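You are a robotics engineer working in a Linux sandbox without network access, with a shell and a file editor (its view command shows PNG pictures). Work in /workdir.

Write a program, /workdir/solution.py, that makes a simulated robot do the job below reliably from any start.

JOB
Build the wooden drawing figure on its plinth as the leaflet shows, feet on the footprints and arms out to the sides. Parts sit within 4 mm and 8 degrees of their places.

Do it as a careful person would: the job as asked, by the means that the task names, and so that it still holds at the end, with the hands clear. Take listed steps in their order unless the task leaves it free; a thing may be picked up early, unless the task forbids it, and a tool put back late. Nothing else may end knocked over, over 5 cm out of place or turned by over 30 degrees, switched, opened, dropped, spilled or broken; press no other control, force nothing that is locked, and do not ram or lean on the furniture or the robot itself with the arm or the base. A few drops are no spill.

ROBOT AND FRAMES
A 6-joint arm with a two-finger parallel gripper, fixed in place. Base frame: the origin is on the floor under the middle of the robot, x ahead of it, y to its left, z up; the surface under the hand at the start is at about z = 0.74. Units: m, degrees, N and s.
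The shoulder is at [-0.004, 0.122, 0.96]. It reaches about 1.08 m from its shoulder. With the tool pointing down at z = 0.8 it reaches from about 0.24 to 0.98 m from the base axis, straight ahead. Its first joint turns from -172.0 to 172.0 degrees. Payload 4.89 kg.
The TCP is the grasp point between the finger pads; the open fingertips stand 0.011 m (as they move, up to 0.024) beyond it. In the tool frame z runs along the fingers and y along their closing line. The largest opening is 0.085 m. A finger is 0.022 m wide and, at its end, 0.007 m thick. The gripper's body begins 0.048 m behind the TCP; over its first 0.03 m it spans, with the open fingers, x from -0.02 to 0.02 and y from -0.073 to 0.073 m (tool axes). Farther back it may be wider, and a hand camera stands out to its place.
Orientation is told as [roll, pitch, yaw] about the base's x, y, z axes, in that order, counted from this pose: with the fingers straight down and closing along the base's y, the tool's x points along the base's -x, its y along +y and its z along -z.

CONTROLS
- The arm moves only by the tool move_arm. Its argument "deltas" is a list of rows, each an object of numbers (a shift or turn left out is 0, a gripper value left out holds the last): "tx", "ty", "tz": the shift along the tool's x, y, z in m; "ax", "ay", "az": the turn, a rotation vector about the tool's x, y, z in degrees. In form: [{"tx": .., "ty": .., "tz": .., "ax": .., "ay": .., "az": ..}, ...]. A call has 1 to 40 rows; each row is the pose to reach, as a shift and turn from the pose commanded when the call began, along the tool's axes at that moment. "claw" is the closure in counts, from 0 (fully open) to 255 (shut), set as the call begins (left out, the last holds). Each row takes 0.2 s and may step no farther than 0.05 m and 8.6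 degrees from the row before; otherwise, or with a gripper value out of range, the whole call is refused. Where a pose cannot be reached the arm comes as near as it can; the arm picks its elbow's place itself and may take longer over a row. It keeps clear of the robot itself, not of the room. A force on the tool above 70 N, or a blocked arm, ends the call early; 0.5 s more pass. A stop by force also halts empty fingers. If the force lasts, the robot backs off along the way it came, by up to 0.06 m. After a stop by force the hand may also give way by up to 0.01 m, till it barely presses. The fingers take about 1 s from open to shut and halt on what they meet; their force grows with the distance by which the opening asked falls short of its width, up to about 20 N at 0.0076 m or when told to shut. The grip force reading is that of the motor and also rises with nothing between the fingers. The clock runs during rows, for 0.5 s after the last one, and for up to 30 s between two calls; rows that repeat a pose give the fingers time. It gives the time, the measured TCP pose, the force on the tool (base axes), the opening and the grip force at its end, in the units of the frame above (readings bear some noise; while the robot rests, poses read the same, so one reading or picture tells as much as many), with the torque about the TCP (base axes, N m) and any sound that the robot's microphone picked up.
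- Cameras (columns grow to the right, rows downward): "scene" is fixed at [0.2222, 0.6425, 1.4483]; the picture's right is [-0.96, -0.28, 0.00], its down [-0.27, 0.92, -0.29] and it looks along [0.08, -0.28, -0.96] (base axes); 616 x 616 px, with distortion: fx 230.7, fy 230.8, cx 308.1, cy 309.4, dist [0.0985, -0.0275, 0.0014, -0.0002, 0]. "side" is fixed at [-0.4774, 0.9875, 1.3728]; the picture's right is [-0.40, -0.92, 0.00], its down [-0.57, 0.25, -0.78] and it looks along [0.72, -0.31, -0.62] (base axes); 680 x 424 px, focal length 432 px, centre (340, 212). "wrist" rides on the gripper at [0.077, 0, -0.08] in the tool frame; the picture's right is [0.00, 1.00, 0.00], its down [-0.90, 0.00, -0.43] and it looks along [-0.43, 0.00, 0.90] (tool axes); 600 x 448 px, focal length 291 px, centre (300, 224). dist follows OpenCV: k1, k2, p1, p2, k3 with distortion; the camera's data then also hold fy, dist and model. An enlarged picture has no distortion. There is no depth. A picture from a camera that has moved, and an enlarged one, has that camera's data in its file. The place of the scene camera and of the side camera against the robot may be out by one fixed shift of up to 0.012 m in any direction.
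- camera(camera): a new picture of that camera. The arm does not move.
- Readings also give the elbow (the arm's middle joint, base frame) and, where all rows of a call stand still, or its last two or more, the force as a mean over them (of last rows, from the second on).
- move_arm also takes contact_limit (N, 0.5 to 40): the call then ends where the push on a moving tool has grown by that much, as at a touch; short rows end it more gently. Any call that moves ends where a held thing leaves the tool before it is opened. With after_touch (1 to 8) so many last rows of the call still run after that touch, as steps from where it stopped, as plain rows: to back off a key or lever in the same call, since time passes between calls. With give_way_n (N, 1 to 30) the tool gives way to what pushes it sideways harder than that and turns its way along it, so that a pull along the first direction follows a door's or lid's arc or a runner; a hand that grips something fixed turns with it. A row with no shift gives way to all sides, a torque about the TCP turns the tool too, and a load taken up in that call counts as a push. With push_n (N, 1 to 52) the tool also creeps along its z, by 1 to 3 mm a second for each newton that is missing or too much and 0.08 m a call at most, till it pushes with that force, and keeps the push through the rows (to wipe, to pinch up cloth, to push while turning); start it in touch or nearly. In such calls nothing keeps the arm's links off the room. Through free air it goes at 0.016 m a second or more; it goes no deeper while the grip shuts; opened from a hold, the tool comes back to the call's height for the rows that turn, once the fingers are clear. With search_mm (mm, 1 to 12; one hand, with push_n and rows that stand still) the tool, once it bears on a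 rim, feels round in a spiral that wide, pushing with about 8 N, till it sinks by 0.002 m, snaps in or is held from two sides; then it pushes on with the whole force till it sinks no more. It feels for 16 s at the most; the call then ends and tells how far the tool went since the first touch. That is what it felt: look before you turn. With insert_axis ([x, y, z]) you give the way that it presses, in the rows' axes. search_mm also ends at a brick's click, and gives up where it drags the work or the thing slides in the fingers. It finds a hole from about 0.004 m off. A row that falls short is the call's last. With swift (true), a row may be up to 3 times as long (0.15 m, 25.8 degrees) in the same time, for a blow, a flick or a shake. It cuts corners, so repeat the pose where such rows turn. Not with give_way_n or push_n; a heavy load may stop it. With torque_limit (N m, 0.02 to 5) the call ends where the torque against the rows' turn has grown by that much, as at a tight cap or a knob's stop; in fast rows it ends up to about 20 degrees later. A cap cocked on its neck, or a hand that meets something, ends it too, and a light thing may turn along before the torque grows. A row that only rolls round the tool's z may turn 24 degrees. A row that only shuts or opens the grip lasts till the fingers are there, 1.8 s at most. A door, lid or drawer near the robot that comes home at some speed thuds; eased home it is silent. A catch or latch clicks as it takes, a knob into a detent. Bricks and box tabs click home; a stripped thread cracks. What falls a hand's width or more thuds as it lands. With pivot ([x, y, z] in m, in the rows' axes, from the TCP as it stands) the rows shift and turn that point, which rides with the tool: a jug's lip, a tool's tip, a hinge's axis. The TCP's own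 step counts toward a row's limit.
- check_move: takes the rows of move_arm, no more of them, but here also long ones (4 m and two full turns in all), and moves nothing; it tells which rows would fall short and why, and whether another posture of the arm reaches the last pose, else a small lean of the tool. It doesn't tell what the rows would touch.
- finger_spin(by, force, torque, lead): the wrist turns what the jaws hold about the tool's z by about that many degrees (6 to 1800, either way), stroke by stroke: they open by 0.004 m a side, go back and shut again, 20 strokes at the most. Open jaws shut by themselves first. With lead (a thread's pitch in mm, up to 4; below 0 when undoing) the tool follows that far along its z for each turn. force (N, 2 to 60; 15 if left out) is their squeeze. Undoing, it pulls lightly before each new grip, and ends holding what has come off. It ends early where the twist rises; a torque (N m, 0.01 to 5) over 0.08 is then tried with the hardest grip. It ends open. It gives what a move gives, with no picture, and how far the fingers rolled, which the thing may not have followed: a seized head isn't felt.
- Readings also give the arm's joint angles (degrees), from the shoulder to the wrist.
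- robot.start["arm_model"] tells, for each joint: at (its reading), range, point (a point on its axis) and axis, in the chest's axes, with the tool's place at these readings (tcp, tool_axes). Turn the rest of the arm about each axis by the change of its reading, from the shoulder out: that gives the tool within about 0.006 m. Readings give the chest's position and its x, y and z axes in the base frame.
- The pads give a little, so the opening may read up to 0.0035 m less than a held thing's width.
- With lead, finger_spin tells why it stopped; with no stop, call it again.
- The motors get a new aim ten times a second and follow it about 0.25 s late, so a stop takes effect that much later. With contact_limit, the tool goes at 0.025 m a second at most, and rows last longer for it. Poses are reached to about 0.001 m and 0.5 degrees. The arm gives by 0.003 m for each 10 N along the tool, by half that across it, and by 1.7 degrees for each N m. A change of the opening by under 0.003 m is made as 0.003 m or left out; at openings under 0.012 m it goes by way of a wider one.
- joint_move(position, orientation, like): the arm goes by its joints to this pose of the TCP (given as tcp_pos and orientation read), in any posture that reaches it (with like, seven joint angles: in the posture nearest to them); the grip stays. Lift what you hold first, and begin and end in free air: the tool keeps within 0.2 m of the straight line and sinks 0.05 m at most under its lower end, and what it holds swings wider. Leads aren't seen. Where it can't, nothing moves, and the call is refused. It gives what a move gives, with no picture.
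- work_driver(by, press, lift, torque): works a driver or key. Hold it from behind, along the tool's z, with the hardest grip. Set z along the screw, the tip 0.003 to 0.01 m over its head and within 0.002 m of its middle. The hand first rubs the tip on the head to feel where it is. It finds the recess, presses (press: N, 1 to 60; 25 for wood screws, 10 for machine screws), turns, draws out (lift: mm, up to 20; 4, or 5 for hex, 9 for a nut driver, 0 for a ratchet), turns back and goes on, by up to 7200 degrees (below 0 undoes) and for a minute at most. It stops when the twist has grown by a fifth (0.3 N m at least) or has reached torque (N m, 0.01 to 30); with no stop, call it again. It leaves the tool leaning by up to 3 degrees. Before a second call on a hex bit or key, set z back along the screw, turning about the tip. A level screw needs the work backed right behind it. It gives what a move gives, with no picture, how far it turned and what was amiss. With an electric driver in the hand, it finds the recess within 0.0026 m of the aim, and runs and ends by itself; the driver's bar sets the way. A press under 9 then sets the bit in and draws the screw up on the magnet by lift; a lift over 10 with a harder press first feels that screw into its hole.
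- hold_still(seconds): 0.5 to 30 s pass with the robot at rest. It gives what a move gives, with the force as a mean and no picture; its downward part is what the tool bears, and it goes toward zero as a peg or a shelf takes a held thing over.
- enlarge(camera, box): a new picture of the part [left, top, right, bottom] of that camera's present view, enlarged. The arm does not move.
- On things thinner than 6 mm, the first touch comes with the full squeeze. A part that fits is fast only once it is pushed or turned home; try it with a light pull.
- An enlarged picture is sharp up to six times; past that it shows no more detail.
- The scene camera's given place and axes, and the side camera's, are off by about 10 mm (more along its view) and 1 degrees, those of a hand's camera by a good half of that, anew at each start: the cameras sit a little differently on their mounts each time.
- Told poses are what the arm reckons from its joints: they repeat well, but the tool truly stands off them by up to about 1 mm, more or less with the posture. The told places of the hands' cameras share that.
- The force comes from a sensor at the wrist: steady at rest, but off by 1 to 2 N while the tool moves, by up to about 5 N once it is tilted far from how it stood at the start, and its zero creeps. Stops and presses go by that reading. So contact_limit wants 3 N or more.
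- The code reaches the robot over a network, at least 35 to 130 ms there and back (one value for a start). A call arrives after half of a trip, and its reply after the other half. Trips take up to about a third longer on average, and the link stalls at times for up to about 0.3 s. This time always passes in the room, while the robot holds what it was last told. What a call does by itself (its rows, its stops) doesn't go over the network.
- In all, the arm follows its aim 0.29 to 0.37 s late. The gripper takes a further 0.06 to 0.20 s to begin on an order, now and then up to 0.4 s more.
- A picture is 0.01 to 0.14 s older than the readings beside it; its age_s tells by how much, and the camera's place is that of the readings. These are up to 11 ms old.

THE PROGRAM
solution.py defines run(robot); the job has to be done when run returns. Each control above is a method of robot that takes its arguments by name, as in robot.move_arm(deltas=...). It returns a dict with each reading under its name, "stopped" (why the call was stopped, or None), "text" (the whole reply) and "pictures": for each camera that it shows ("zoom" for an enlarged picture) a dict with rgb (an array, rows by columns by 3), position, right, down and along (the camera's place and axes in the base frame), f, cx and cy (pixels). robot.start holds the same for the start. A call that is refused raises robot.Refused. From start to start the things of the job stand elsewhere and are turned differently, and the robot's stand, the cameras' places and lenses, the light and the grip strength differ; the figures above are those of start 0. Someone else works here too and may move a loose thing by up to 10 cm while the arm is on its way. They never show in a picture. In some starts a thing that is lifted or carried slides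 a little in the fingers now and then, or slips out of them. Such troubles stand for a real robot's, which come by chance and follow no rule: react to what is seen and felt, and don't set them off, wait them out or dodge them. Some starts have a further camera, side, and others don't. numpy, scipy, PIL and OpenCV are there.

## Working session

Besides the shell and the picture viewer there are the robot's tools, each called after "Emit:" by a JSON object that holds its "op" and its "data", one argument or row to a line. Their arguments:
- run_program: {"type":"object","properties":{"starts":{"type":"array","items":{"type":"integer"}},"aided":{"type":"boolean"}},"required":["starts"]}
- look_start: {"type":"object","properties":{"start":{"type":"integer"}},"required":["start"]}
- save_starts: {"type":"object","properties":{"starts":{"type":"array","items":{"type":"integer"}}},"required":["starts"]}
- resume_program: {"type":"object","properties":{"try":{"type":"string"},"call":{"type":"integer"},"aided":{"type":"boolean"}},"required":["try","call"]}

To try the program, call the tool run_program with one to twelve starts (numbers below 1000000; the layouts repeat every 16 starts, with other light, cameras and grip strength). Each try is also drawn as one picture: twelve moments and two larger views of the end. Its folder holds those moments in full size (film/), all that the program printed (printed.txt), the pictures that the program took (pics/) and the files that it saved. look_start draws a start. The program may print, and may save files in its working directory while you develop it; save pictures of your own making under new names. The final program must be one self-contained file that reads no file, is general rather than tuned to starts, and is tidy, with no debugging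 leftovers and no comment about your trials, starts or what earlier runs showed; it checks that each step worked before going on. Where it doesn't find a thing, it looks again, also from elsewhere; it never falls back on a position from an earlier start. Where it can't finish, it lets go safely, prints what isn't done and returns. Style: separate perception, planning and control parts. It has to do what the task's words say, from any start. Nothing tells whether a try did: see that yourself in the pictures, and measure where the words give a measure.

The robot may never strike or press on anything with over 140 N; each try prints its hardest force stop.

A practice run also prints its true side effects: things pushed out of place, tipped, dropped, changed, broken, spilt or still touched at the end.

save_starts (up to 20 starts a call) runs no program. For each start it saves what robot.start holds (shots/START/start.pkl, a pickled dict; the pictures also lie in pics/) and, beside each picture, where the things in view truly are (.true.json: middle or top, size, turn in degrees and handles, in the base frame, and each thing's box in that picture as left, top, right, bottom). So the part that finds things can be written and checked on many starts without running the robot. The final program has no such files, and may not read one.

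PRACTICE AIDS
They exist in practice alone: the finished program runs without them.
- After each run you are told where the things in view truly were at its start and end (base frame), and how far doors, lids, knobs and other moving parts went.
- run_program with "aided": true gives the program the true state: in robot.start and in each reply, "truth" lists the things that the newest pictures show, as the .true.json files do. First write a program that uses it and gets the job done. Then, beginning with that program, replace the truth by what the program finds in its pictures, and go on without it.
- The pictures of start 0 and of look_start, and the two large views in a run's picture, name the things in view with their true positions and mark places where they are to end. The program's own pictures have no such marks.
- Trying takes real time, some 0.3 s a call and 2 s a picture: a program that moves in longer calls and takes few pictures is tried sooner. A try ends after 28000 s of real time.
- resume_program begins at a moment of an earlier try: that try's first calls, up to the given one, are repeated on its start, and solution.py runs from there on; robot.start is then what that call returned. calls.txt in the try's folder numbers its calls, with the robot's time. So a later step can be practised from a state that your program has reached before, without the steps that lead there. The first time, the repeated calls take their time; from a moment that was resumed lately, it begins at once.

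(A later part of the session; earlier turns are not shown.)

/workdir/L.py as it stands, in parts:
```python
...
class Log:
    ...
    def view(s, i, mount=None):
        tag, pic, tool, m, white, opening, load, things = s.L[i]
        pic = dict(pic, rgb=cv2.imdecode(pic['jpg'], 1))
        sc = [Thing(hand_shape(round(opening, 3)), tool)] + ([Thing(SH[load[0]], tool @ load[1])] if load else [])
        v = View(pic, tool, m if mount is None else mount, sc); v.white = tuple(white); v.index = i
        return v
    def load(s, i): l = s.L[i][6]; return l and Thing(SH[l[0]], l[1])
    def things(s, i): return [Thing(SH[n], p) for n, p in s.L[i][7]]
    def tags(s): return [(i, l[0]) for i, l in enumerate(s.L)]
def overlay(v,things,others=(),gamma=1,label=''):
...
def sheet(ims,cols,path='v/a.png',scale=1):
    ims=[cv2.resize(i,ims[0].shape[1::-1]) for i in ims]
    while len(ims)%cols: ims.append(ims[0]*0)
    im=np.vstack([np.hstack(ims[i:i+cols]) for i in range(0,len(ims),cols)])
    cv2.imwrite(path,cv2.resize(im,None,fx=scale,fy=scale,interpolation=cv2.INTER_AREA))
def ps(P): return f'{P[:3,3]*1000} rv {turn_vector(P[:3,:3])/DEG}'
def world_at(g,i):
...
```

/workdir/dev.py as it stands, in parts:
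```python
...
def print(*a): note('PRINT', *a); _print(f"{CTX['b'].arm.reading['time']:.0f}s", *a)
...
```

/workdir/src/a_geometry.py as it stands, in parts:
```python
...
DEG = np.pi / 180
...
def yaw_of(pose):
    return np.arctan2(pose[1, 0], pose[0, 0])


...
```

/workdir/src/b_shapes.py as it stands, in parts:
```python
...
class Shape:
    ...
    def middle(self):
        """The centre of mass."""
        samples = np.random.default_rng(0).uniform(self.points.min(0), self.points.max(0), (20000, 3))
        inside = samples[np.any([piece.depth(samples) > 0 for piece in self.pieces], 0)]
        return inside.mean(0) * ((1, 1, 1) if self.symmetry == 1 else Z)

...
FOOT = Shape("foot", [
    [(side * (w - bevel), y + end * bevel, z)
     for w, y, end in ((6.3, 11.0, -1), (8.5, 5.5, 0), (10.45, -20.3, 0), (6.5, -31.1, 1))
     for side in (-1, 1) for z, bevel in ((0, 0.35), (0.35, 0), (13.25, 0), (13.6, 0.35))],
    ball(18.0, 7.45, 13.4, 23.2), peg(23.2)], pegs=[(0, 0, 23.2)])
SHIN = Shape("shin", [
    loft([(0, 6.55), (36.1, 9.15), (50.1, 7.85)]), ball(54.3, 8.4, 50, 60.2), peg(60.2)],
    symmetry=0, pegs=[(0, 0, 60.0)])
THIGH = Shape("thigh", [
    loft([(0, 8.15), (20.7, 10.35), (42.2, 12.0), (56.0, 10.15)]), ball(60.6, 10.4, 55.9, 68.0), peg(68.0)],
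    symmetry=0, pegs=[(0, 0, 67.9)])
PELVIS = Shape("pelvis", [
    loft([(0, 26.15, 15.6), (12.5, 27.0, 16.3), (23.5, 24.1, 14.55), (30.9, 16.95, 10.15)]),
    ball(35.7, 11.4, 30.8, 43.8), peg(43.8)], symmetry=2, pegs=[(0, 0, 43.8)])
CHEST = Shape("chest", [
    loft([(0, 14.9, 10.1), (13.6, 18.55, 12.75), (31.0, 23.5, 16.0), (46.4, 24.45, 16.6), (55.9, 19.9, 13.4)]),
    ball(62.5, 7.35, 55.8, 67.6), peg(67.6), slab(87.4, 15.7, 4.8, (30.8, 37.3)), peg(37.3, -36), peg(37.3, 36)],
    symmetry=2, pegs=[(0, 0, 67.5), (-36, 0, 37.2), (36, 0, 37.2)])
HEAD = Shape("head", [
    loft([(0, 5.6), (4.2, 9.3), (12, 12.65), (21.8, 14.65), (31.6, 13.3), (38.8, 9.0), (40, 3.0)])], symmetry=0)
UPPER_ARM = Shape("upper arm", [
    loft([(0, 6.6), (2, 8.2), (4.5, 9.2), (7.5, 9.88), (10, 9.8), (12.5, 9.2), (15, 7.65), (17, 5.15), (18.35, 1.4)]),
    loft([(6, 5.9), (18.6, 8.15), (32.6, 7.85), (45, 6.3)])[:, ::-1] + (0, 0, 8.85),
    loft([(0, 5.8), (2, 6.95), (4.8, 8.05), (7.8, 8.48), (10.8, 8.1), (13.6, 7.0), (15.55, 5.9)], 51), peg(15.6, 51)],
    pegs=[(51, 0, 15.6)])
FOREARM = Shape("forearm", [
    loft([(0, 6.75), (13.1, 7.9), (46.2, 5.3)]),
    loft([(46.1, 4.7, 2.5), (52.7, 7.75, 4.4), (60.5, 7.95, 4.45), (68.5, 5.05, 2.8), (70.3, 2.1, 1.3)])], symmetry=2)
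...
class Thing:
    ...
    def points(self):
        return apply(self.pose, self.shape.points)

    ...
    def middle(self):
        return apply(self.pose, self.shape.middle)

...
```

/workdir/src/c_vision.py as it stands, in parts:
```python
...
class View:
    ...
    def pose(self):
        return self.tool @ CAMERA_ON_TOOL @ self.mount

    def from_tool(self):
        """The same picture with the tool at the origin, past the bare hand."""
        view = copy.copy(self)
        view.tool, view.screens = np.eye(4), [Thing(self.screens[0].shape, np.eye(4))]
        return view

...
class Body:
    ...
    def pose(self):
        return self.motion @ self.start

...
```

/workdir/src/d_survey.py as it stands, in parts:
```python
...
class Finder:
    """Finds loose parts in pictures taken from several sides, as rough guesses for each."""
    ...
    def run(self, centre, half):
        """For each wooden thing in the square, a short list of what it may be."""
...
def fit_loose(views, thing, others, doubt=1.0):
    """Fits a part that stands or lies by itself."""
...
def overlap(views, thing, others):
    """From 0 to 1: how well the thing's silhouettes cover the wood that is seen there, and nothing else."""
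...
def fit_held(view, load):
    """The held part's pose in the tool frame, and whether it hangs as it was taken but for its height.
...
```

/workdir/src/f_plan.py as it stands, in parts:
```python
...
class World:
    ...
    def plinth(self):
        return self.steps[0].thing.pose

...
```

```bash
cd /workdir; cat o1.txt; grep -v "fig \[" runs/022_start115/notes.txt | tail -60
```

```text
0 right forearm [ 0.13 -0.04] r0.59 down [-0.4  0.9  0.1] T PUSH!(0,15,15) up!(15,30,63) fit(9,0,0) 24s
1 pelvis [-0.1  -0.11] r0.70 down [0.  1.  0.2]  up(54,20,59) fit(33,0,0) 3s
2 left upper arm [ 0.12 -0.12] r0.67 down [ 0.  -1.   0.2]  up(69,38,46,f7) fit(16,0,0) 4s
3 left upper arm [ 0.15 -0.05] r0.53 down [0.  1.  0.2] T lie(69,10,10) up(69,38,46,f7) fit(16,20,20) 9s
4 right upper arm [ 0.23 -0.09] r0.50 down [-0.1 -0.6  0.8]  lie(69,5,38) up(69,20,64,f9) fit(16,0,0) 11s
5 head [ 0.25 -0.26] r0.41 down [-0. -0. -1.]  fit(29,0,0) 2s
6 left thigh [0.03 0.09] r0.89 down [-0.9  0.5 -0.1] T lie(24,0,0) up(24,20,66) fit(24,0,0) 7s
7 left forearm [ 0.38 -0.18] r0.36 down [-0. -0. -1.]  fit(9,10,10) 1s
8 right upper arm [ 0.17 -0.07] r0.54 down [ 0.  -1.   0.2]  lie(69,2,2) up(69,64,20,f2) fit(16,0,0) 8s
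9 left thigh [0.06 0.09] r0.79 down [-0.9  0.5 -0.1] T lie(24,0,0) up(24,38,48) fit(24,0,0) 6s
10 left upper arm [-0.09 -0.13] r0.79 down [-0. -0. -1.]  fit(16,0,0) 1s
11 left foot [-0.02 -0.13] r0.55 down [-0. -1. -0.]  up(21,20,50) fit(42,0,0) 5s
12 chest [ 0.05 -0.13] r0.57 down [-0. -0. -1.]  fit(33,0,0) 1s
13 right forearm [0.07 0.02] r0.72 down [0.5 0.9 0. ] T PUSH!(0,30,30) lie(16,10,10) up(15,30,63) fit(9,0,0) 17s
14 left foot [-0.04  0.14] r0.98 down [0.1 0.9 0.4]  up(21,31,66) fit(42,0,0) 3s
15 left forearm [ 0.27 -0.04] r0.51 down [-0. -0. -1.] T fit(9,0,0) 4s
16 chest [-0.07 -0.15] r0.65 down [ 0.1  1.  -0.2]  lie(78,11,11) up(15,10,69) fit(33,0,0) 8s
17 right upper arm [ 0.04 -0.16] r0.58 down [ 0.1  0.9 -0.4]  up(69,4,49) fit(16,0,0) 4s
18 right forearm [ 0.14 -0.06] r0.71 down [-0. -0. -1.] T fit(9,30,30) 4s
19 chest [-0.2  -0.05] r0.74 down [ 0.1  1.  -0.2]  lie(78,11,11) up(15,20,59) fit(33,0,0) 8s
20 right forearm [ 0.25 -0.29] r0.32 down [-0.9 -0.5  0. ]  up(16,70,21) fit(9,20,20) 10s
21 left shin [ 0.16 -0.11] r0.57 down [ 1.  -0.1 -0.1]  up(18,38,48) fit(18,0,0) 3s
22 left upper arm [ 0.08 -0.09] r0.72 down [ 0.  -1.   0.2]  up(69,30,54,f8) fit(16,0,0) 5s
23 right foot [ 0.   -0.12] r0.55 down [0.1 0.9 0.4]  up(21,31,66) fit(42,0,0) 4s
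24 right thigh [0.14 0.19] r0.79 down [-0.9  0.5 -0.1] T lie(24,0,0) up(24,20,66) fit(24,0,0) 5s
25 pelvis [-0.08 -0.05] r0.74 down [-0. -0. -1.]  fit(33,0,0) 1s
26 right forearm [ 0.1  -0.14] r0.67 down [-0. -0. -1.]  fit(9,30,30) 2s
27 right foot [-0.06 -0.15] r0.57 down [0.1 0.9 0.4]  up(21,52,44) fit(42,0,0) 2s
28 head [0.23 0.09] r0.66 down [-0. -0. -1.] T fit(29,0,0) 3s
29 left forearm [0.1  0.12] r0.82 down [-0.  -1.   0.1] T up(15,52,42) fit(9,0,0) 8s
30 left foot [-0.14  0.14] r1.03 down [-1.   0.1 -0. ]  lie(42,45,45) up(42,4,70) fit(42,0,0) 5s
31 chest [-0.08 -0.08] r0.63 down [ 0.1  1.  -0.2]  up(15,10,69) fit(33,0,0) 3s
32 right forearm [ 0.04 -0.06] r0.63 down [-0. -0. -1.] T fit(9,10,10) 5s
33 right forearm [-0.06  0.09] r0.85 down [-0. -0. -1.]  up(16,52,52) fit(9,0,0) 20s
34 right foot [-0.07  0.08] r0.94 down [ 1.   0.1 -0. ]  up!(42,4,70) fit(42,0,0) 3s
35 left foot [ 0.   -0.07] r0.58 down [-0.  -0.6  0.8] T PUSH!(0,15,15) lie(21,0,56) up(21,20,50) fit(42,0,0) 32s
36 right thigh [ 0.06 -0.06] r0.62 down [-0.9  0.5 -0.1] T lie(78,4,4) up(24,20,66) fit(24,0,0) 5s
37 right shin [0.09 0.02] r0.72 down [-0. -0. -1.] T fit(18,0,0) 1s
38 left shin [ 0.15 -0.09] r0.68 down [ 1.  -0.1 -0.1]  up(18,38,48) fit(18,0,0) 4s
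39 left forearm [ 0.07 -0.01] r0.60 down [-0.9 -0.5  0. ] T lie(70,45,45) up(15,30,61) fit(9,10,10) 12s
40 chest [-0.05 -0.17] r0.63 down [ 0.1  1.  -0.2]  up(15,10,69) fit(33,0,0) 4s
41 head [ 0.31 -0.07] r0.58 down [ 0. -0.  1.]  lie(29,30,72,f1) up(29,20,58) fit(29,0,0) 9s
42 left foot [-0.08  0.07] r0.94 down [0.1 0.9 0.4]  lie(21,13,13) up(21,31,66) fit(42,0,0) 5s
43 pelvis [-0.09  0.12] r0.79 down [0.  1.  0.2]  up(54,20,59) fit(33,0,0) 5s
44 head [0.1  0.21] r0.82 down [ 0. -0.  1.] T lie!(29,30,72) up(29,10,68) fit(29,0,0) 11s
45 left forearm [0.06 0.12] r0.82 down [-0.  -1.   0.1]  PUSH!(0,30,30) lie(16,10,10) up(15,30,64) fit(9,0,0) 22s
46 pelvis [-0.04 -0.08] r0.80 down [0.  1.  0.2] T lie(54,3,3) up(54,10,69) fit(33,0,0) 16s
47 left foot [-0.21 -0.1 ] r0.72 down [0.1 0.9 0.4]  up(21,31,66) fit(42,0,0) 3s
48 left foot [0.02 0.09] r0.76 down [ 1.   0.1 -0. ]  lie(14,10,10) up(42,30,40,f3) fit(42,0,0) 5s
49 right foot [-0.1   0.02] r0.81 down [-0.  -0.6  0.8]  lie(21,0,56) up(21,10,60,f0) fit(42,0,0) 4s
50 left upper arm [ 0.04 -0.07] r0.75 down [-0.1 -0.6  0.8] T lie(69,5,38) up(69,20,64,f9) fit(16,0,0) 7s
51 right thigh [0.09 0.08] r0.67 down [-0.9  0.5 -0.1] T lie(78,4,4) up(24,30,56) fit(24,0,0) 7s
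52 left forearm [0.1  0.19] r0.81 down [ 1.  -0.1  0. ]  lie(16,0,0) up(15,38,52) fit(9,20,20) 13s
53 right upper arm [ 0.09 -0.15] r0.57 down [0.  1.  0.2]  lie(69,2,2) up(69,58,26,f4) fit(16,20,20) 6s
54 right thigh [0.34 0.03] r0.74 down [-0.9  0.5 -0.1] T up(24,20,66) fit(24,0,0) 3s
55 left forearm [ 0.07 -0.03] r0.58 down [-0.4  0.9  0.1] T PUSH!(0,30,30) lie(16,0,0) up(15,38,55) fit(9,10,10) 31s
56 right thigh [-0.06  0.13] r0.84 down [-0.9  0.5 -0.1]  lie(24,0,0) up(24,30,56) fit(24,0,0) 12s
57 right foot [-0.04 -0.07] r0.70 down [0.1 0.9 0.4]  up(21,52,44) fit(42,0,0) 4s
58 pelvis [-0.07 -0.09] r0.80 down [0.  1.  0.2] T lie(54,3,3) up(54,10,69) fit(33,0,0) 9s
59 left upper arm [ 0.09 -0.04] r0.56 down [ 0.1  0.9 -0.4] T lie!(16,21,21) up(69,11,59) fit(16,20,20) 6s
[443|140] ident [134, 136, 138] [0.   1.14] upper arm~:0.06
[443|140] found ['upper arm']
[443|140] found []
[443|140] ===== stage thigh [0.15 0.55 0.75] cost 4.40 lean 30 -> 52 w 0.024 to [-0.03  0.78  0.74]
[454|142]   locate [140, 141] thigh [-0.2  -0.22  0.43] [ 0.   -0.12 -0.06] 0.97 0.96
[459|143]   locate [140, 141, 142] thigh [-0.01 -0.05 -0.05] [ 0.   -0.02 -0.03] 0.95 0.93
[464|143]   grip True 0.0232 0.024 F [-0.45 -0.1  -0.93]
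[478|144]   held 143 [0.17 0.25 0.11] rv [-0.06 -0.03  0.  ] 0.88 180
[484|144]   STOP stopped in row 11: the force on the tool changed by as much  [] 0.0232 [-45.7 769.  793.7] [ 0.   1.4 -0.8]
[484|144]   release F [ 0.   1.4 -0.8]
[488|144] ===== left thigh [-0.03  0.78  0.78] cost 0.06 lean 0 -> 0 w 0.024 to [0.15 0.71 0.84]
[494|146]   locate [144, 145] thigh [ 0.79 -0.05  0.91] [-0.03  0.05  0.  ] 0.89 0.92
[497|148]   locate [144, 145, 147] thigh [-0.02 -0.02  0.03] [-0.    0.01  0.  ] 0.91 0.95
[502|148]   grip True 0.0235 0.024 F [-0.54 -0.16 -0.24]
[518|151]   held 150 [ 0.15  0.01 -0.04] rv [0.14 0.1  0.  ] 0.8 218
[522|151]   INSERT err [-0.06  0.6  -0.07] dF tool [-0.24  0.96 -0.63]
[522|151]   release F [-1.19 -0.15 -0.15]
[530|153] ===== pelvis [0.02 0.61 0.76] cost 0.13 lean 0 -> 0 w 0.032600000000000004 to [0.14 0.72 0.91]
[535|155]   locate [153, 154] pelvis [0.53 0.1  0.12] [-0.07  0.1  -0.92] 0.88 0.9
[538|157]   locate [153, 154, 156] pelvis [ 0.01 -0.   -0.02] [-0.    0.    0.12] 0.9 0.93
[543|157]   grip True 0.0319 0.0326 F [-0.85 -0.16 -0.39]
[553|160]   held 159 [ 0.   -0.26  0.14] rv [0.11 0.01 0.52] 0.72 192
[557|160]   INSERT err [0.4  0.03 0.65] dF tool [ 0.01  0.5  -0.99]
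[557|160]   release F [-0.85 -0.48 -0.17]
[565|162] ===== chest [-0.08  0.92  0.77] cost 1.66 lean 10 -> 9 w 0.0332 to [0.14 0.72 0.96]
[575|164]   locate [162, 163] chest [-0.47  0.35  0.45] [0.08 0.02 0.01] 0.88 0.89
[577|166]   locate [162, 163, 165] chest [-0.02 -0.06  0.03] [ 0.   -0.   -0.04] 0.82 0.88
[582|166]   grip True 0.0328 0.0332 F [-0.8   0.36  0.27]
[598|169]   held 168 [0.08 0.25 0.47] rv [-0.26 -0.02  0.01] 0.83 392
[603|169]   INSERT err [ 0.2   0.63 -0.04] dF tool [ 1.03 -0.33 -0.71]
[603|169]   release F [-0.64 -0.57 -0.22]
[611|171] ===== head [0.39 0.44 0.76] cost 0.00 lean 0 -> 0 w 0.0293 to [0.14 0.72 1.02]
[620|173]   locate [171, 172] head [ 0.8  -0.35  0.63] [-0.01 -0.01 -0.  ] 0.96 0.96
[623|175]   locate [171, 172, 174] head [ 0.03 -0.01 -0.01] [-0. -0. -0.] 0.96 0.96
[628|175]   grip True 0.0291 0.0293 F [-1.13 -0.33  0.  ]
[644|178]   held 177 [-0.01  0.32  0.01] rv [-0.6  -0.05 -0.  ] 0.93 84
[648|178]   INSERT err [ 0.77  0.22 -0.07] dF tool [ 0.38  0.74 -0.14]
[648|178]   release F [-1.08 -0.35 -0.52]
[656|180] ===== right upper arm [0.11 0.53 0.75] cost 0.42 lean 0 -> 0 w 0.016100000000000003 to [0.11 0.74 0.99]
[662|182]   locate [180, 181] upper arm [0.09 0.02 0.3 ] [ 0.05 -0.25  0.12] 0.94 0.95
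[664|184]   locate [180, 181, 183] upper arm [ 0.03  0.01 -0.05] [ 0.   -0.01 -0.03] 0.96 0.99
[670|184]   grip True 0.0157 0.0161 F [-0.64 -0.27 -0.01]
[689|187]   SLID 186 [-0.38  0.15 -4.21] rv [-6.82 -0.04 -1.26] 0.68 144
[689|187] PRINT The right upper arm has slid in the fingers.
[689|187] PRINT Trouble: there is no place to put the upper arm down.
[689|187] PRINT Trouble: there is no place to put the upper arm down.
[689|187] PRINT Trouble: there is no place to put the upper arm down.
[689|187] PRINT Trouble: there is no place to put the upper arm down.
[689|187] PRINT Trouble: there is no place to put the upper arm down.
[689|187] PRINT Trouble: there is no place to put the upper arm down.
[689|187] PRINT Trouble: there is no place to put the upper arm down.
[689|187] PRINT Trouble: there is no place to put the upper arm down.
[689|187] PRINT Trouble: there is no place to put the upper arm down.
[689|187] PRINT Trouble: there is no place to put the upper arm down.
[689|187] PRINT Trouble: there is no place to put the upper arm down.
[689|187] PRINT Trouble: there is no place to put the upper arm down.
[689|187] PRINT Trouble: there is no place to put the upper arm down.
[689|187] PRINT Trouble: there is no place to put the upper arm down.
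[697|187] PRINT Not done: right upper arm, left upper arm, right forearm, left forearm
[697|187] RSS 460 cpu 93
```

```bash
cd /workdir && for s in 113 140; do echo == $s; grep -E "=====|PRINT|SLID|STOP|SHORT|REVIEW|search|RSS|gone|found" runs/022_start$s/notes.txt | cut -c1-220; done
```

```text
== 113
[95|65] found ['pelvis', 'chest', 'head', 'foot', 'foot', 'thigh', 'upper arm', 'thigh', 'upper arm~', 'forearm', 'forearm', 'shin', 'shin']
[95|65] found []
[95|65] ===== right foot [0.74 0.54 0.75] cost 0.41 lean 0 -> 0 w 0.042100000000000005 to [0.6  0.47 0.76]
[163|73] ===== left foot [0.71 0.42 0.75] cost 0.39 lean 0 -> 0 w 0.042100000000000005 to [0.6  0.45 0.76]
[192|80]   STOP stopped in row 9: the force on the tool changed by as much a [] 0.042 [592.6 444.2 794.9] [-1.4 -0.1  0.4]
[211|85] ===== right shin [0.43 0.41 0.77] cost 0.01 lean 0 -> 0 w 0.0183 to [0.6  0.48 0.78]
[249|94] ===== left shin [0.48 0.15 0.77] cost 0.02 lean 0 -> 0 w 0.0183 to [0.6  0.44 0.78]
[294|103] ===== right thigh [0.49 0.42 0.78] cost 0.01 lean 0 -> 0 w 0.024 to [0.6  0.47 0.84]
[338|112] ===== left thigh [0.71 0.32 0.78] cost 0.09 lean 0 -> 0 w 0.024 to [0.6  0.44 0.84]
[385|121] ===== pelvis [0.57 0.58 0.76] cost 0.14 lean 0 -> 0 w 0.032600000000000004 to [0.6  0.46 0.91]
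[424|130] ===== chest [0.38 0.48 0.77] cost 0.02 lean 0 -> 0 w 0.0332 to [0.6  0.46 0.96]
[468|139] ===== head [0.73 0.26 0.76] cost 0.01 lean 0 -> 0 w 0.0293 to [0.6  0.46 1.02]
[511|148] ===== right upper arm [0.5  0.21 0.75] cost 0.39 lean 0 -> 0 w 0.016100000000000003 to [0.6  0.5  0.99]
[562|157] ===== stage upper arm [0.41 0.66 0.75] cost 4.24 lean 1 -> 45 w 0.0692 to [0.44 0.58 0.75]
[593|162]   SLID 161 [-0.76  0.28 -0.16] rv [-0.3  11.49  0.34] 0.75 149
[604|162] ===== stage upper arm [0.47 0.58 0.75] cost 9.58 lean 38 -> 45 w 0.0692 to [0.55 0.64 0.75]
[619|166] PRINT Trouble: the upper arm is not where it was.
[619|166] REVIEW [0.46 0.59 0.81]
[654|174] search [0.59 0.46 0.74]
[692|190] found ['upper arm~']
[692|190] found []
[692|190] ===== stage upper arm [0.47 0.59 0.75] cost 6.62 lean 10 -> 10 w 0.0692 to [0.49 0.71 0.75]
[733|194]   STOP stopped in row 11: the force on the tool changed by as much  [] 0.0692 [467.8 343.  760.6] [-0.8  0.1  0.5]
[737|194] ===== stage upper arm [0.47 0.34 0.75] cost 9.95 lean 30 -> 53 w 0.0692 to [0.47 0.56 0.75]
[778|199] ===== left upper arm [0.47 0.3  0.75] cost 0.42 lean 0 -> 1 w 0.016100000000000003 to [0.6  0.42 0.99]
[820|208] ===== right forearm [0.65 0.2  0.78] cost 0.27 lean 0 -> 5 w 0.009000000000000001 to [0.6  0.55 1.  ]
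[870|217] ===== left forearm [0.59 0.25 0.78] cost 0.11 lean 0 -> 4 w 0.009000000000000001 to [0.6  0.37 1.  ]
[929|229] PRINT The figure is built.
[929|229] RSS 466 cpu 138
== 140
[97|62] found ['pelvis', 'chest', 'foot', 'foot', 'head', 'thigh', 'thigh', 'upper arm', 'upper arm', 'forearm', 'forearm', 'shin', 'shin']
[97|62] found []
[97|62] ===== right foot [0.23 0.97 0.75] cost 3.84 lean 20 -> 19 w 0.042100000000000005 to [0.23 0.83 0.76]
[136|65]   STOP stopped in row 5: the held thing left the tool; the commande [] 0.0076 [240.1 944.2 829.4] [ 0.   0.8 -0.2]
[136|65] PRINT Trouble: the foot slipped out of the fingers.
[136|65] REVIEW [0.24 0.94 0.83]
[158|70] search [0.24 0.82 0.74]
[195|79] found ['foot']
[195|79] found []
[195|79] ===== right foot [0.31 0.94 0.75] cost 3.85 lean 20 -> 19 w 0.042100000000000005 to [0.23 0.83 0.76]
[231|87] ===== stage foot [0.18 1.03 0.75] cost 7.35 lean 45 -> 45 w 0.0209 to [0.26 0.61 0.74]
[262|92]   STOP stopped in row 10: the force on the tool changed by as much  [] 0.0208 [257.8 615.5 768.9] [0.5 0.8 1.6]
[266|92] ===== left foot [0.26 0.61 0.75] cost 0.43 lean 0 -> 0 w 0.042100000000000005 to [0.25 0.81 0.76]
[293|99]   SLID 98 [-1.17  0.31  1.76] rv [ 0.12 -2.06  0.27] 0.91 147
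[293|99] PRINT The left foot has slid in the fingers.
[311|100]   STOP stopped in row 11: the force on the tool changed by as much  [] 0.042 [259.9 614.8 766.6] [-0.2 -0.3  0.5]
[315|100] ===== left foot [0.26 0.61 0.75] cost 0.42 lean 0 -> 0 w 0.042100000000000005 to [0.25 0.81 0.76]
[356|109] ===== right shin [0.22 0.68 0.77] cost 0.00 lean 0 -> 0 w 0.0183 to [0.23 0.83 0.78]
[394|118] ===== left shin [0.31 0.75 0.78] cost 0.01 lean 0 -> 0 w 0.0183 to [0.25 0.81 0.78]
[436|127] ===== right thigh [0.53 0.62 0.78] cost 0.01 lean 0 -> 0 w 0.024 to [0.23 0.83 0.84]
[481|136] ===== left thigh [0.44 0.81 0.78] cost 0.46 lean 0 -> 0 w 0.024 to [0.25 0.81 0.84]
[525|145] ===== pelvis [-0.    0.8   0.76] cost 0.14 lean 0 -> 0 w 0.032600000000000004 to [0.24 0.82 0.91]
[565|154] ===== chest [0.02 0.98 0.77] cost 2.78 lean 20 -> 20 w 0.0332 to [0.24 0.82 0.96]
[605|163] ===== head [0.08 0.77 0.76] cost 1.08 lean 10 -> 9 w 0.0293 to [0.24 0.82 1.02]
[638|170]   SLID 169 [-0.26  1.05 -0.26] rv [-0.73 -0.08  0.  ] 0.48 84
[638|170] PRINT The head has slid in the fingers.
[648|171]   SLID 170 [ 0.06  0.73 -1.19] rv [-4.07  1.27  0.08] 0.73 87
[654|171]   STOP stopped in row 12: the force on the tool changed by as much  [] 0.0283 [175.4 655.  773.9] [-0.5 -0.1  0.7]
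[658|171] ===== head [0.18 0.65 0.76] cost 1.09 lean 10 -> 9 w 0.0293 to [0.24 0.82 1.02]
[701|180] PRINT Trouble: the head may not sit on its peg.
[701|180] REVIEW [0.22 0.76 1.1 ]
[723|185] search [0.24 0.82 0.74]
[748|192] found []
[748|192] ===== right upper arm [0.09 0.85 0.75] cost 3.38 lean 20 -> 19 w 0.016100000000000003 to [0.22 0.85 0.99]
[794|200] ===== left upper arm [0.3  0.55 0.75] cost 0.77 lean 0 -> 1 w 0.016100000000000003 to [0.27 0.8  0.99]
[843|209] ===== right forearm [0.47 0.66 0.78] cost 3.41 lean 30 -> 26 w 0.009000000000000001 to [0.18 0.88 1.  ]
[882|216]   SLID 215 [-0.09 -0.11 -2.52] rv [-0.2   4.54  0.72] 0.85 29
[882|216] PRINT The right forearm has slid in the fingers.
[896|217]   SLID 216 [-0.12  0.17 -0.14] rv [-0.57 -0.2  -0.36] 0.46 29
[901|217]   STOP stopped in row 7: the force on the tool changed by as much a [] 0.0084 [ 72.8 754.4 810.9] [0.2 1.  1.3]
[905|217] ===== right forearm [0.08 0.75 0.77] cost 3.67 lean 30 -> 25 w 0.009000000000000001 to [0.18 0.88 1.  ]
[957|226] ===== left forearm [0.39 0.64 0.78] cost 0.17 lean 0 -> 6 w 0.009000000000000001 to [0.31 0.76 1.  ]
[1019|238] PRINT The figure is built.
[1019|238] RSS 462 cpu 115
```

```bash
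cd /workdir && cat > q.py <<'E'
from L import *
g=Log('022_start115'); v=g.view(186); load=g.load(186)
b,firm=fit_held(v,load); vt=v.from_tool()
ims=[overlay(vt,[load],label='taken'),overlay(vt,[Thing(load.shape,b.pose)],label='slid')]
g2=Log('022_start113')
for l in open('runs/022_start113/notes.txt'):
    if ('ident' in l and 'upper' in l and l.startswith('[9')) or l.startswith('[5') and int(l[1:4])>555 or l.startswith('[6'): print(l.rstrip()[:200])
sheet(ims,2,scale=.9)
E
python3 q.py
```

```text
[95|65] ident [30, 49, 61] [0.5  0.21] upper arm:0.77 shin~:0.28 forearm~:0.27
[95|65] ident [25, 44, 62] [0.41 0.66] upper arm~:0.49 forearm~:0.25 shin~:0.22
[562|157]   fig [155, 156] chest state [ 0.03 -0.3  -1.11] off [ 0.61 -0.08  0.27] rv [-0.36 -0.91 -0.49] 0.83 155
[562|157]   fig [155, 156] head state [0. 0. 0.] off [-0.46  0.35  0.26] rv [-0.24 -1.31 -0.24] 0.0 0
[562|157]   fig [155, 156] right upper arm state [ 0.05  0.05 -0.17] off [ 0.02 -0.51 -0.48] rv [-2.71  5.45 -0.48] 0.65 431
[562|157] ===== stage upper arm [0.41 0.66 0.75] cost 4.24 lean 1 -> 45 w 0.0692 to [0.44 0.58 0.75]
[572|159]   locate [157, 158] upper arm [-1.45  0.83  1.49] [43.7  -0.5   1.19] 0.87 0.91
[581|161]   locate [157, 158, 160] upper arm [-0.08  0.07 -0.13] [ 1.77  0.18 -0.11] 0.8 0.65
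[586|161]   grip True 0.0696 0.0692 F [1.49 1.29 0.97]
[593|162]   SLID 161 [-0.76  0.28 -0.16] rv [-0.3  11.49  0.34] 0.75 149
[600|162]   release F [-1.15 -0.35  1.1 ]
[604|162] ===== stage upper arm [0.47 0.58 0.75] cost 9.58 lean 38 -> 45 w 0.0692 to [0.55 0.64 0.75]
[615|164]   locate [162, 163] upper arm [-0.34 -7.75  0.15] [19.28  2.25 -2.92] 0.58 0.58
[619|166]   locate [162, 163, 165] upper arm [ 0.29 -0.48 -0.3 ] [ 2.06  0.16 -0.06] 0.5 0.48
[619|166] PRINT Trouble: the upper arm is not where it was.
[619|166] REVIEW [0.46 0.59 0.81]
[642|171]   fig [168, 169, 170] chest state [ 0.24  0.02 -2.21] off [ 0.59  0.16 -0.82] rv [ 0.   -0.86 -1.17] 0.78 618
[642|171]   fig [168, 169, 170] head state [-0.3   0.08 -0.77] off [-0.5  -0.12 -1.6 ] rv [-0.04 -1.24 -0.92] 0.65 332
[642|171]   fig [168, 169, 170] right upper arm state [ 0.21  0.06 -0.26] off [ 0.01 -1.12 -1.62] rv [-2.37  5.63  0.31] 0.59 584
[642|171]   fig [168, 169, 170] left upper arm state [0. 0. 0.] off [ 0.02 -0.57 -0.29] rv [-0.   -0.86 -0.68] 0.07 609
[654|174]   fig [171, 172, 173] chest state [ 0.11 -0.59 -2.05] off [ 1.18  0.27 -0.67] rv [-0.13 -1.12 -0.83] 0.75 785
[654|174]   fig [171, 172, 173] head state [-0.3   0.34 -0.97] off [-0.46  0.12 -1.65] rv [-0.42 -1.03 -0.58] 0.84 333
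[654|174]   fig [171, 172, 173] right upper arm state [ 0.35  0.33 -0.16] off [-0.14 -1.23 -1.53] rv [-1.82  5.91  0.17] 0.6 589
[654|174] search [0.59 0.46 0.74]
[692|190] ident [181, 183, 186] [0.47 0.59] upper arm~:0.50
[692|190] ident [182, 184, 188] [0.81 0.86] upper arm~:0.05
[692|190] ident [185, 187, 189] [0.77 0.88] upper arm~:0.06
[692|190] found ['upper arm~']
[692|190] found []
[692|190] ===== stage upper arm [0.47 0.59 0.75] cost 6.62 lean 10 -> 10 w 0.0692 to [0.49 0.71 0.75]
```

View /workdir/v/a.png

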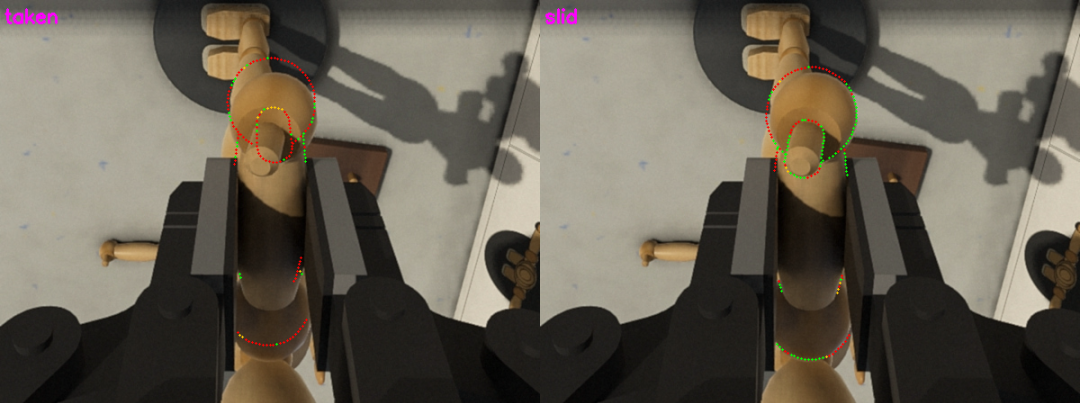

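```bash
cd /workdir && cat > q.py <<'E'
from L import *
g=Log('022_start113')
T=[t for t in g.things(157) if t.shape is UPPER_ARM and abs(t.middle[1]-.66)<.02][0]
print(ps(T.pose), T.pose[2,:3])
T2=[t for t in g.things(160) if t.shape is UPPER_ARM and abs(t.middle[1]-.66)<.02][0]
print(ps(T2.pose), T2.pose[2,:3])
ims=[overlay(g.view(i),[T],label=i) for i in (25,44,62)]+[overlay(g.view(i),[T2],label=i) for i in (157,158,160)]
sheet(ims,3,scale=.75)
E
python3 q.py
```

```text
[431.8  659.45 754.35] rv [  12.04 -172.34  -47.66] [-0.02  0.51 -0.86]
[432.53 665.9  756.38] rv [-14.5  177.44 -20.01] [ 0.   -0.22 -0.97]
```

View /workdir/v/a.png

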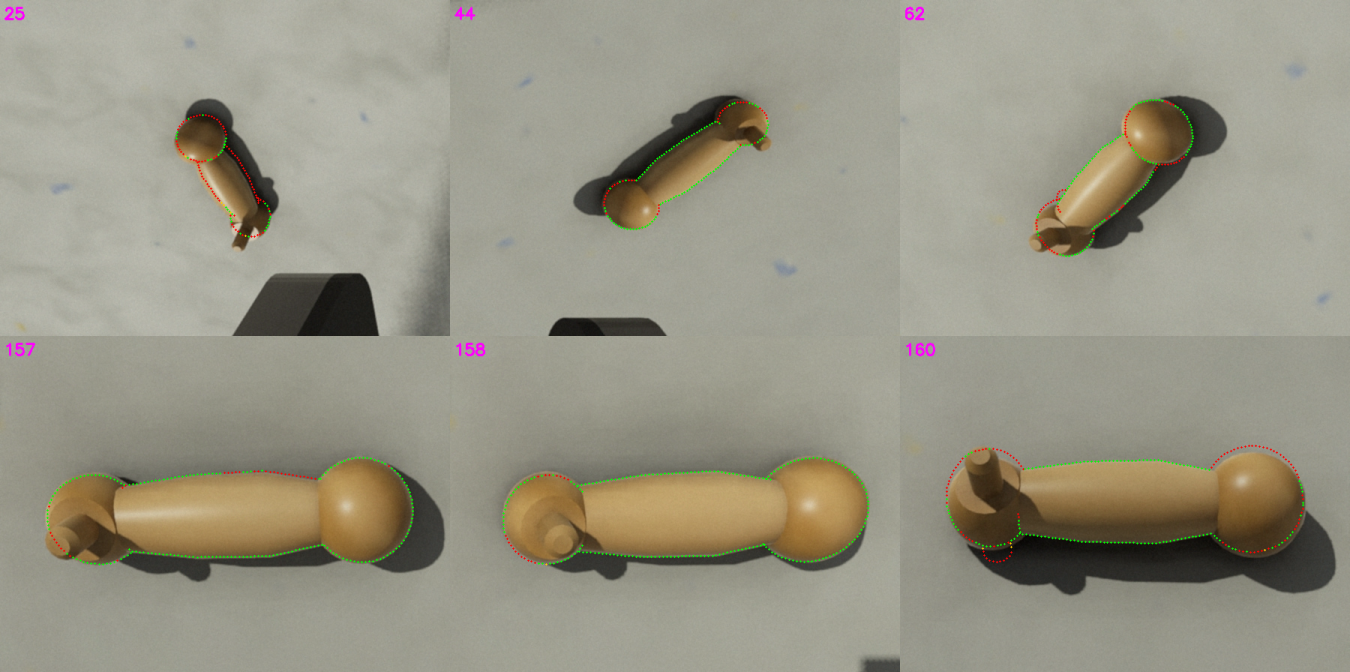

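```bash
cd /workdir && cat > q.py <<'E'
from L import *
g=Log('022_start113')
print(g.tags()[:26])
first=next(i for i,t in g.tags() if 'take' in t); w=world_at(g,first); mount=g.L[first][3]; white=g.L[first][4]
wide=[i for i,t in g.tags()[:25] if t.startswith('first_look')]
views=[g.view(i,mount) for i in wide]; views=[v for v in views if v.focal<400]
for v in views: v.white=tuple(white)
shapes=[FOOT,SHIN,THIGH,PELVIS,CHEST,HEAD,UPPER_ARM,FOREARM]
F=Finder(views,w.table,[w.steps[0].thing],shapes)
G=list(F.run(w.plinth[:3,3],.6))
for some in G:
    if abs(some[0].middle[1]-.66)<.02:
        for t in some:
            if t.shape is UPPER_ARM:
                vs=[g.view(i) for i in (25,44,62)]; b=fit_loose(vs,t,[]); th=Thing(t.shape,b.pose)
                print(t.middle*1000,t.pose[2,:3],yaw_of(t.pose)/DEG,'->',b.state[:3]*1000,b.state[3:]/DEG,b.support,overlap(vs,th,[]), th.points[:,2].min()-w.table)
E
python3 q.py
```

```text
[(0, 'find_plinth/first_look/advance'), (1, 'find_plinth/first_look/advance'), (2, 'first_look/advance/build'), (3, 'first_look/advance/build'), (4, 'first_look/advance/build'), (5, 'first_look/advance/build'), (6, 'first_look/advance/build'), (7, 'first_look/advance/build'), (8, 'first_look/advance/build'), (9, 'first_look/advance/build'), (10, 'first_look/advance/build'), (11, 'first_look/advance/build'), (12, 'first_look/advance/build'), (13, 'first_look/advance/build'), (14, 'first_look/advance/build'), (15, 'first_look/advance/build'), (16, 'first_look/advance/build'), (17, 'first_look/advance/build'), (18, 'views_from/first_look/advance'), (19, 'views_from/first_look/advance'), (20, 'views_from/first_look/advance'), (21, 'views_from/first_look/advance'), (22, 'views_from/first_look/advance'), (23, 'find_parts/first_look/advance'), (24, 'find_parts/first_look/advance'),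 (25, 'find_parts/first_look/advance')]
[407.58 659.67 748.66] [-0.03  0.97 -0.23] -177.9111349568573 -> [-0.08 -0.94 -1.93] [ 1.09 -2.09  7.48] 0.49447999980762447 0.855588 -0.002857519575284684
[409.58 657.67 750.44] [-0.07  0.93  0.36] -177.1439701145668 -> [ 1.81 -2.96 -3.82] [ 7.44 -2.37  5.46] 0.4716317619163822 0.8469918 -0.0023259184894272034
[407.58 657.67 751.29] [ 0.09  0.62 -0.78] 4.910977869256484 -> [-1.96  2.69 -4.59] [1.57 5.68 2.66] 0.37601730486840856 0.8293921 -0.007586036771920046
[405.58 659.67 748.14] [0. 0. 1.] 0.0 -> [-0.13  0.73 -1.29] [-0.01  0.01  7.01] 0.3207979649162501 0.8416528 -0.0012981111448800986
[407.58 657.67 751.29] [ 0.09  0.62 -0.78] -175.08902213074353 -> [-0.42 -3.22 -4.91] [7.93 6.86 2.94] 0.5697619590182611 0.87969667 -0.00921700583796059
[407.58 659.67 748.14] [0. 0. 1.] 180.0 -> [-0.05 -0.67 -1.55] [-0.05  0.04  9.07] 0.52911992239471 0.8949467 -0.0015767300837518095
```

```bash
cd /workdir && cat > q.py <<'E'
from L import *
g=Log('022_start140'); ims=[]
for i in (98,169,170,215,216):
    v=g.view(i); load=g.load(i); b,firm=fit_held(v,load); vt=v.from_tool()
    ims+=[overlay(vt,[load],label=f'{i} taken',gamma=.7)]
T=g.things(180)
ims+=[overlay(g.view(i),[t for t in T if t.shape is HEAD],T,label=i,gamma=.7) for i in (178,179)]
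sheet(ims,3,scale=.75)
E
python3 q.py; grep -A3 "^\[69[0-9]\|^\[701" runs/022_start140/notes.txt | cut -c1-200 | head -20
```

```text
[690|178]   held 177 [0.03 0.5  0.08] rv [-0.31 -0.02 -0.  ] 0.9 93
[694|178]   INSERT err [ 0.31  0.51 -0.07] dF tool [ 0.11 -0.21 -0.16]
[694|178]   release F [-0.54  0.52  0.85]
[701|180]   fig [178, 179] chest state [ 0.49  0.41 -0.31] off [-0.03  1.44  0.19] rv [ 1.11  0.21 -0.27] 0.91 275
[701|180]   fig [178, 179] head state [0. 0. 0.] off [0.22 0.13 0.17] rv [ 1.11  0.21 -0.25] 0.27 223
[701|180] PRINT Trouble: the head may not sit on its peg.
[701|180] REVIEW [0.22 0.76 1.1 ]
[723|185]   fig [182, 183, 184] chest state [-0.56 -0.78 -0.58] off [ 0.13  0.5  -0.09] rv [-0.03 -0.17 -0.17] 0.75 965
[723|185]   fig [182, 183, 184] head state [-0.01  0.07 -0.83] off [-0.11  0.55 -0.92] rv [-0.   -0.22 -0.15] 0.81 335
[723|185] search [0.24 0.82 0.74]
```

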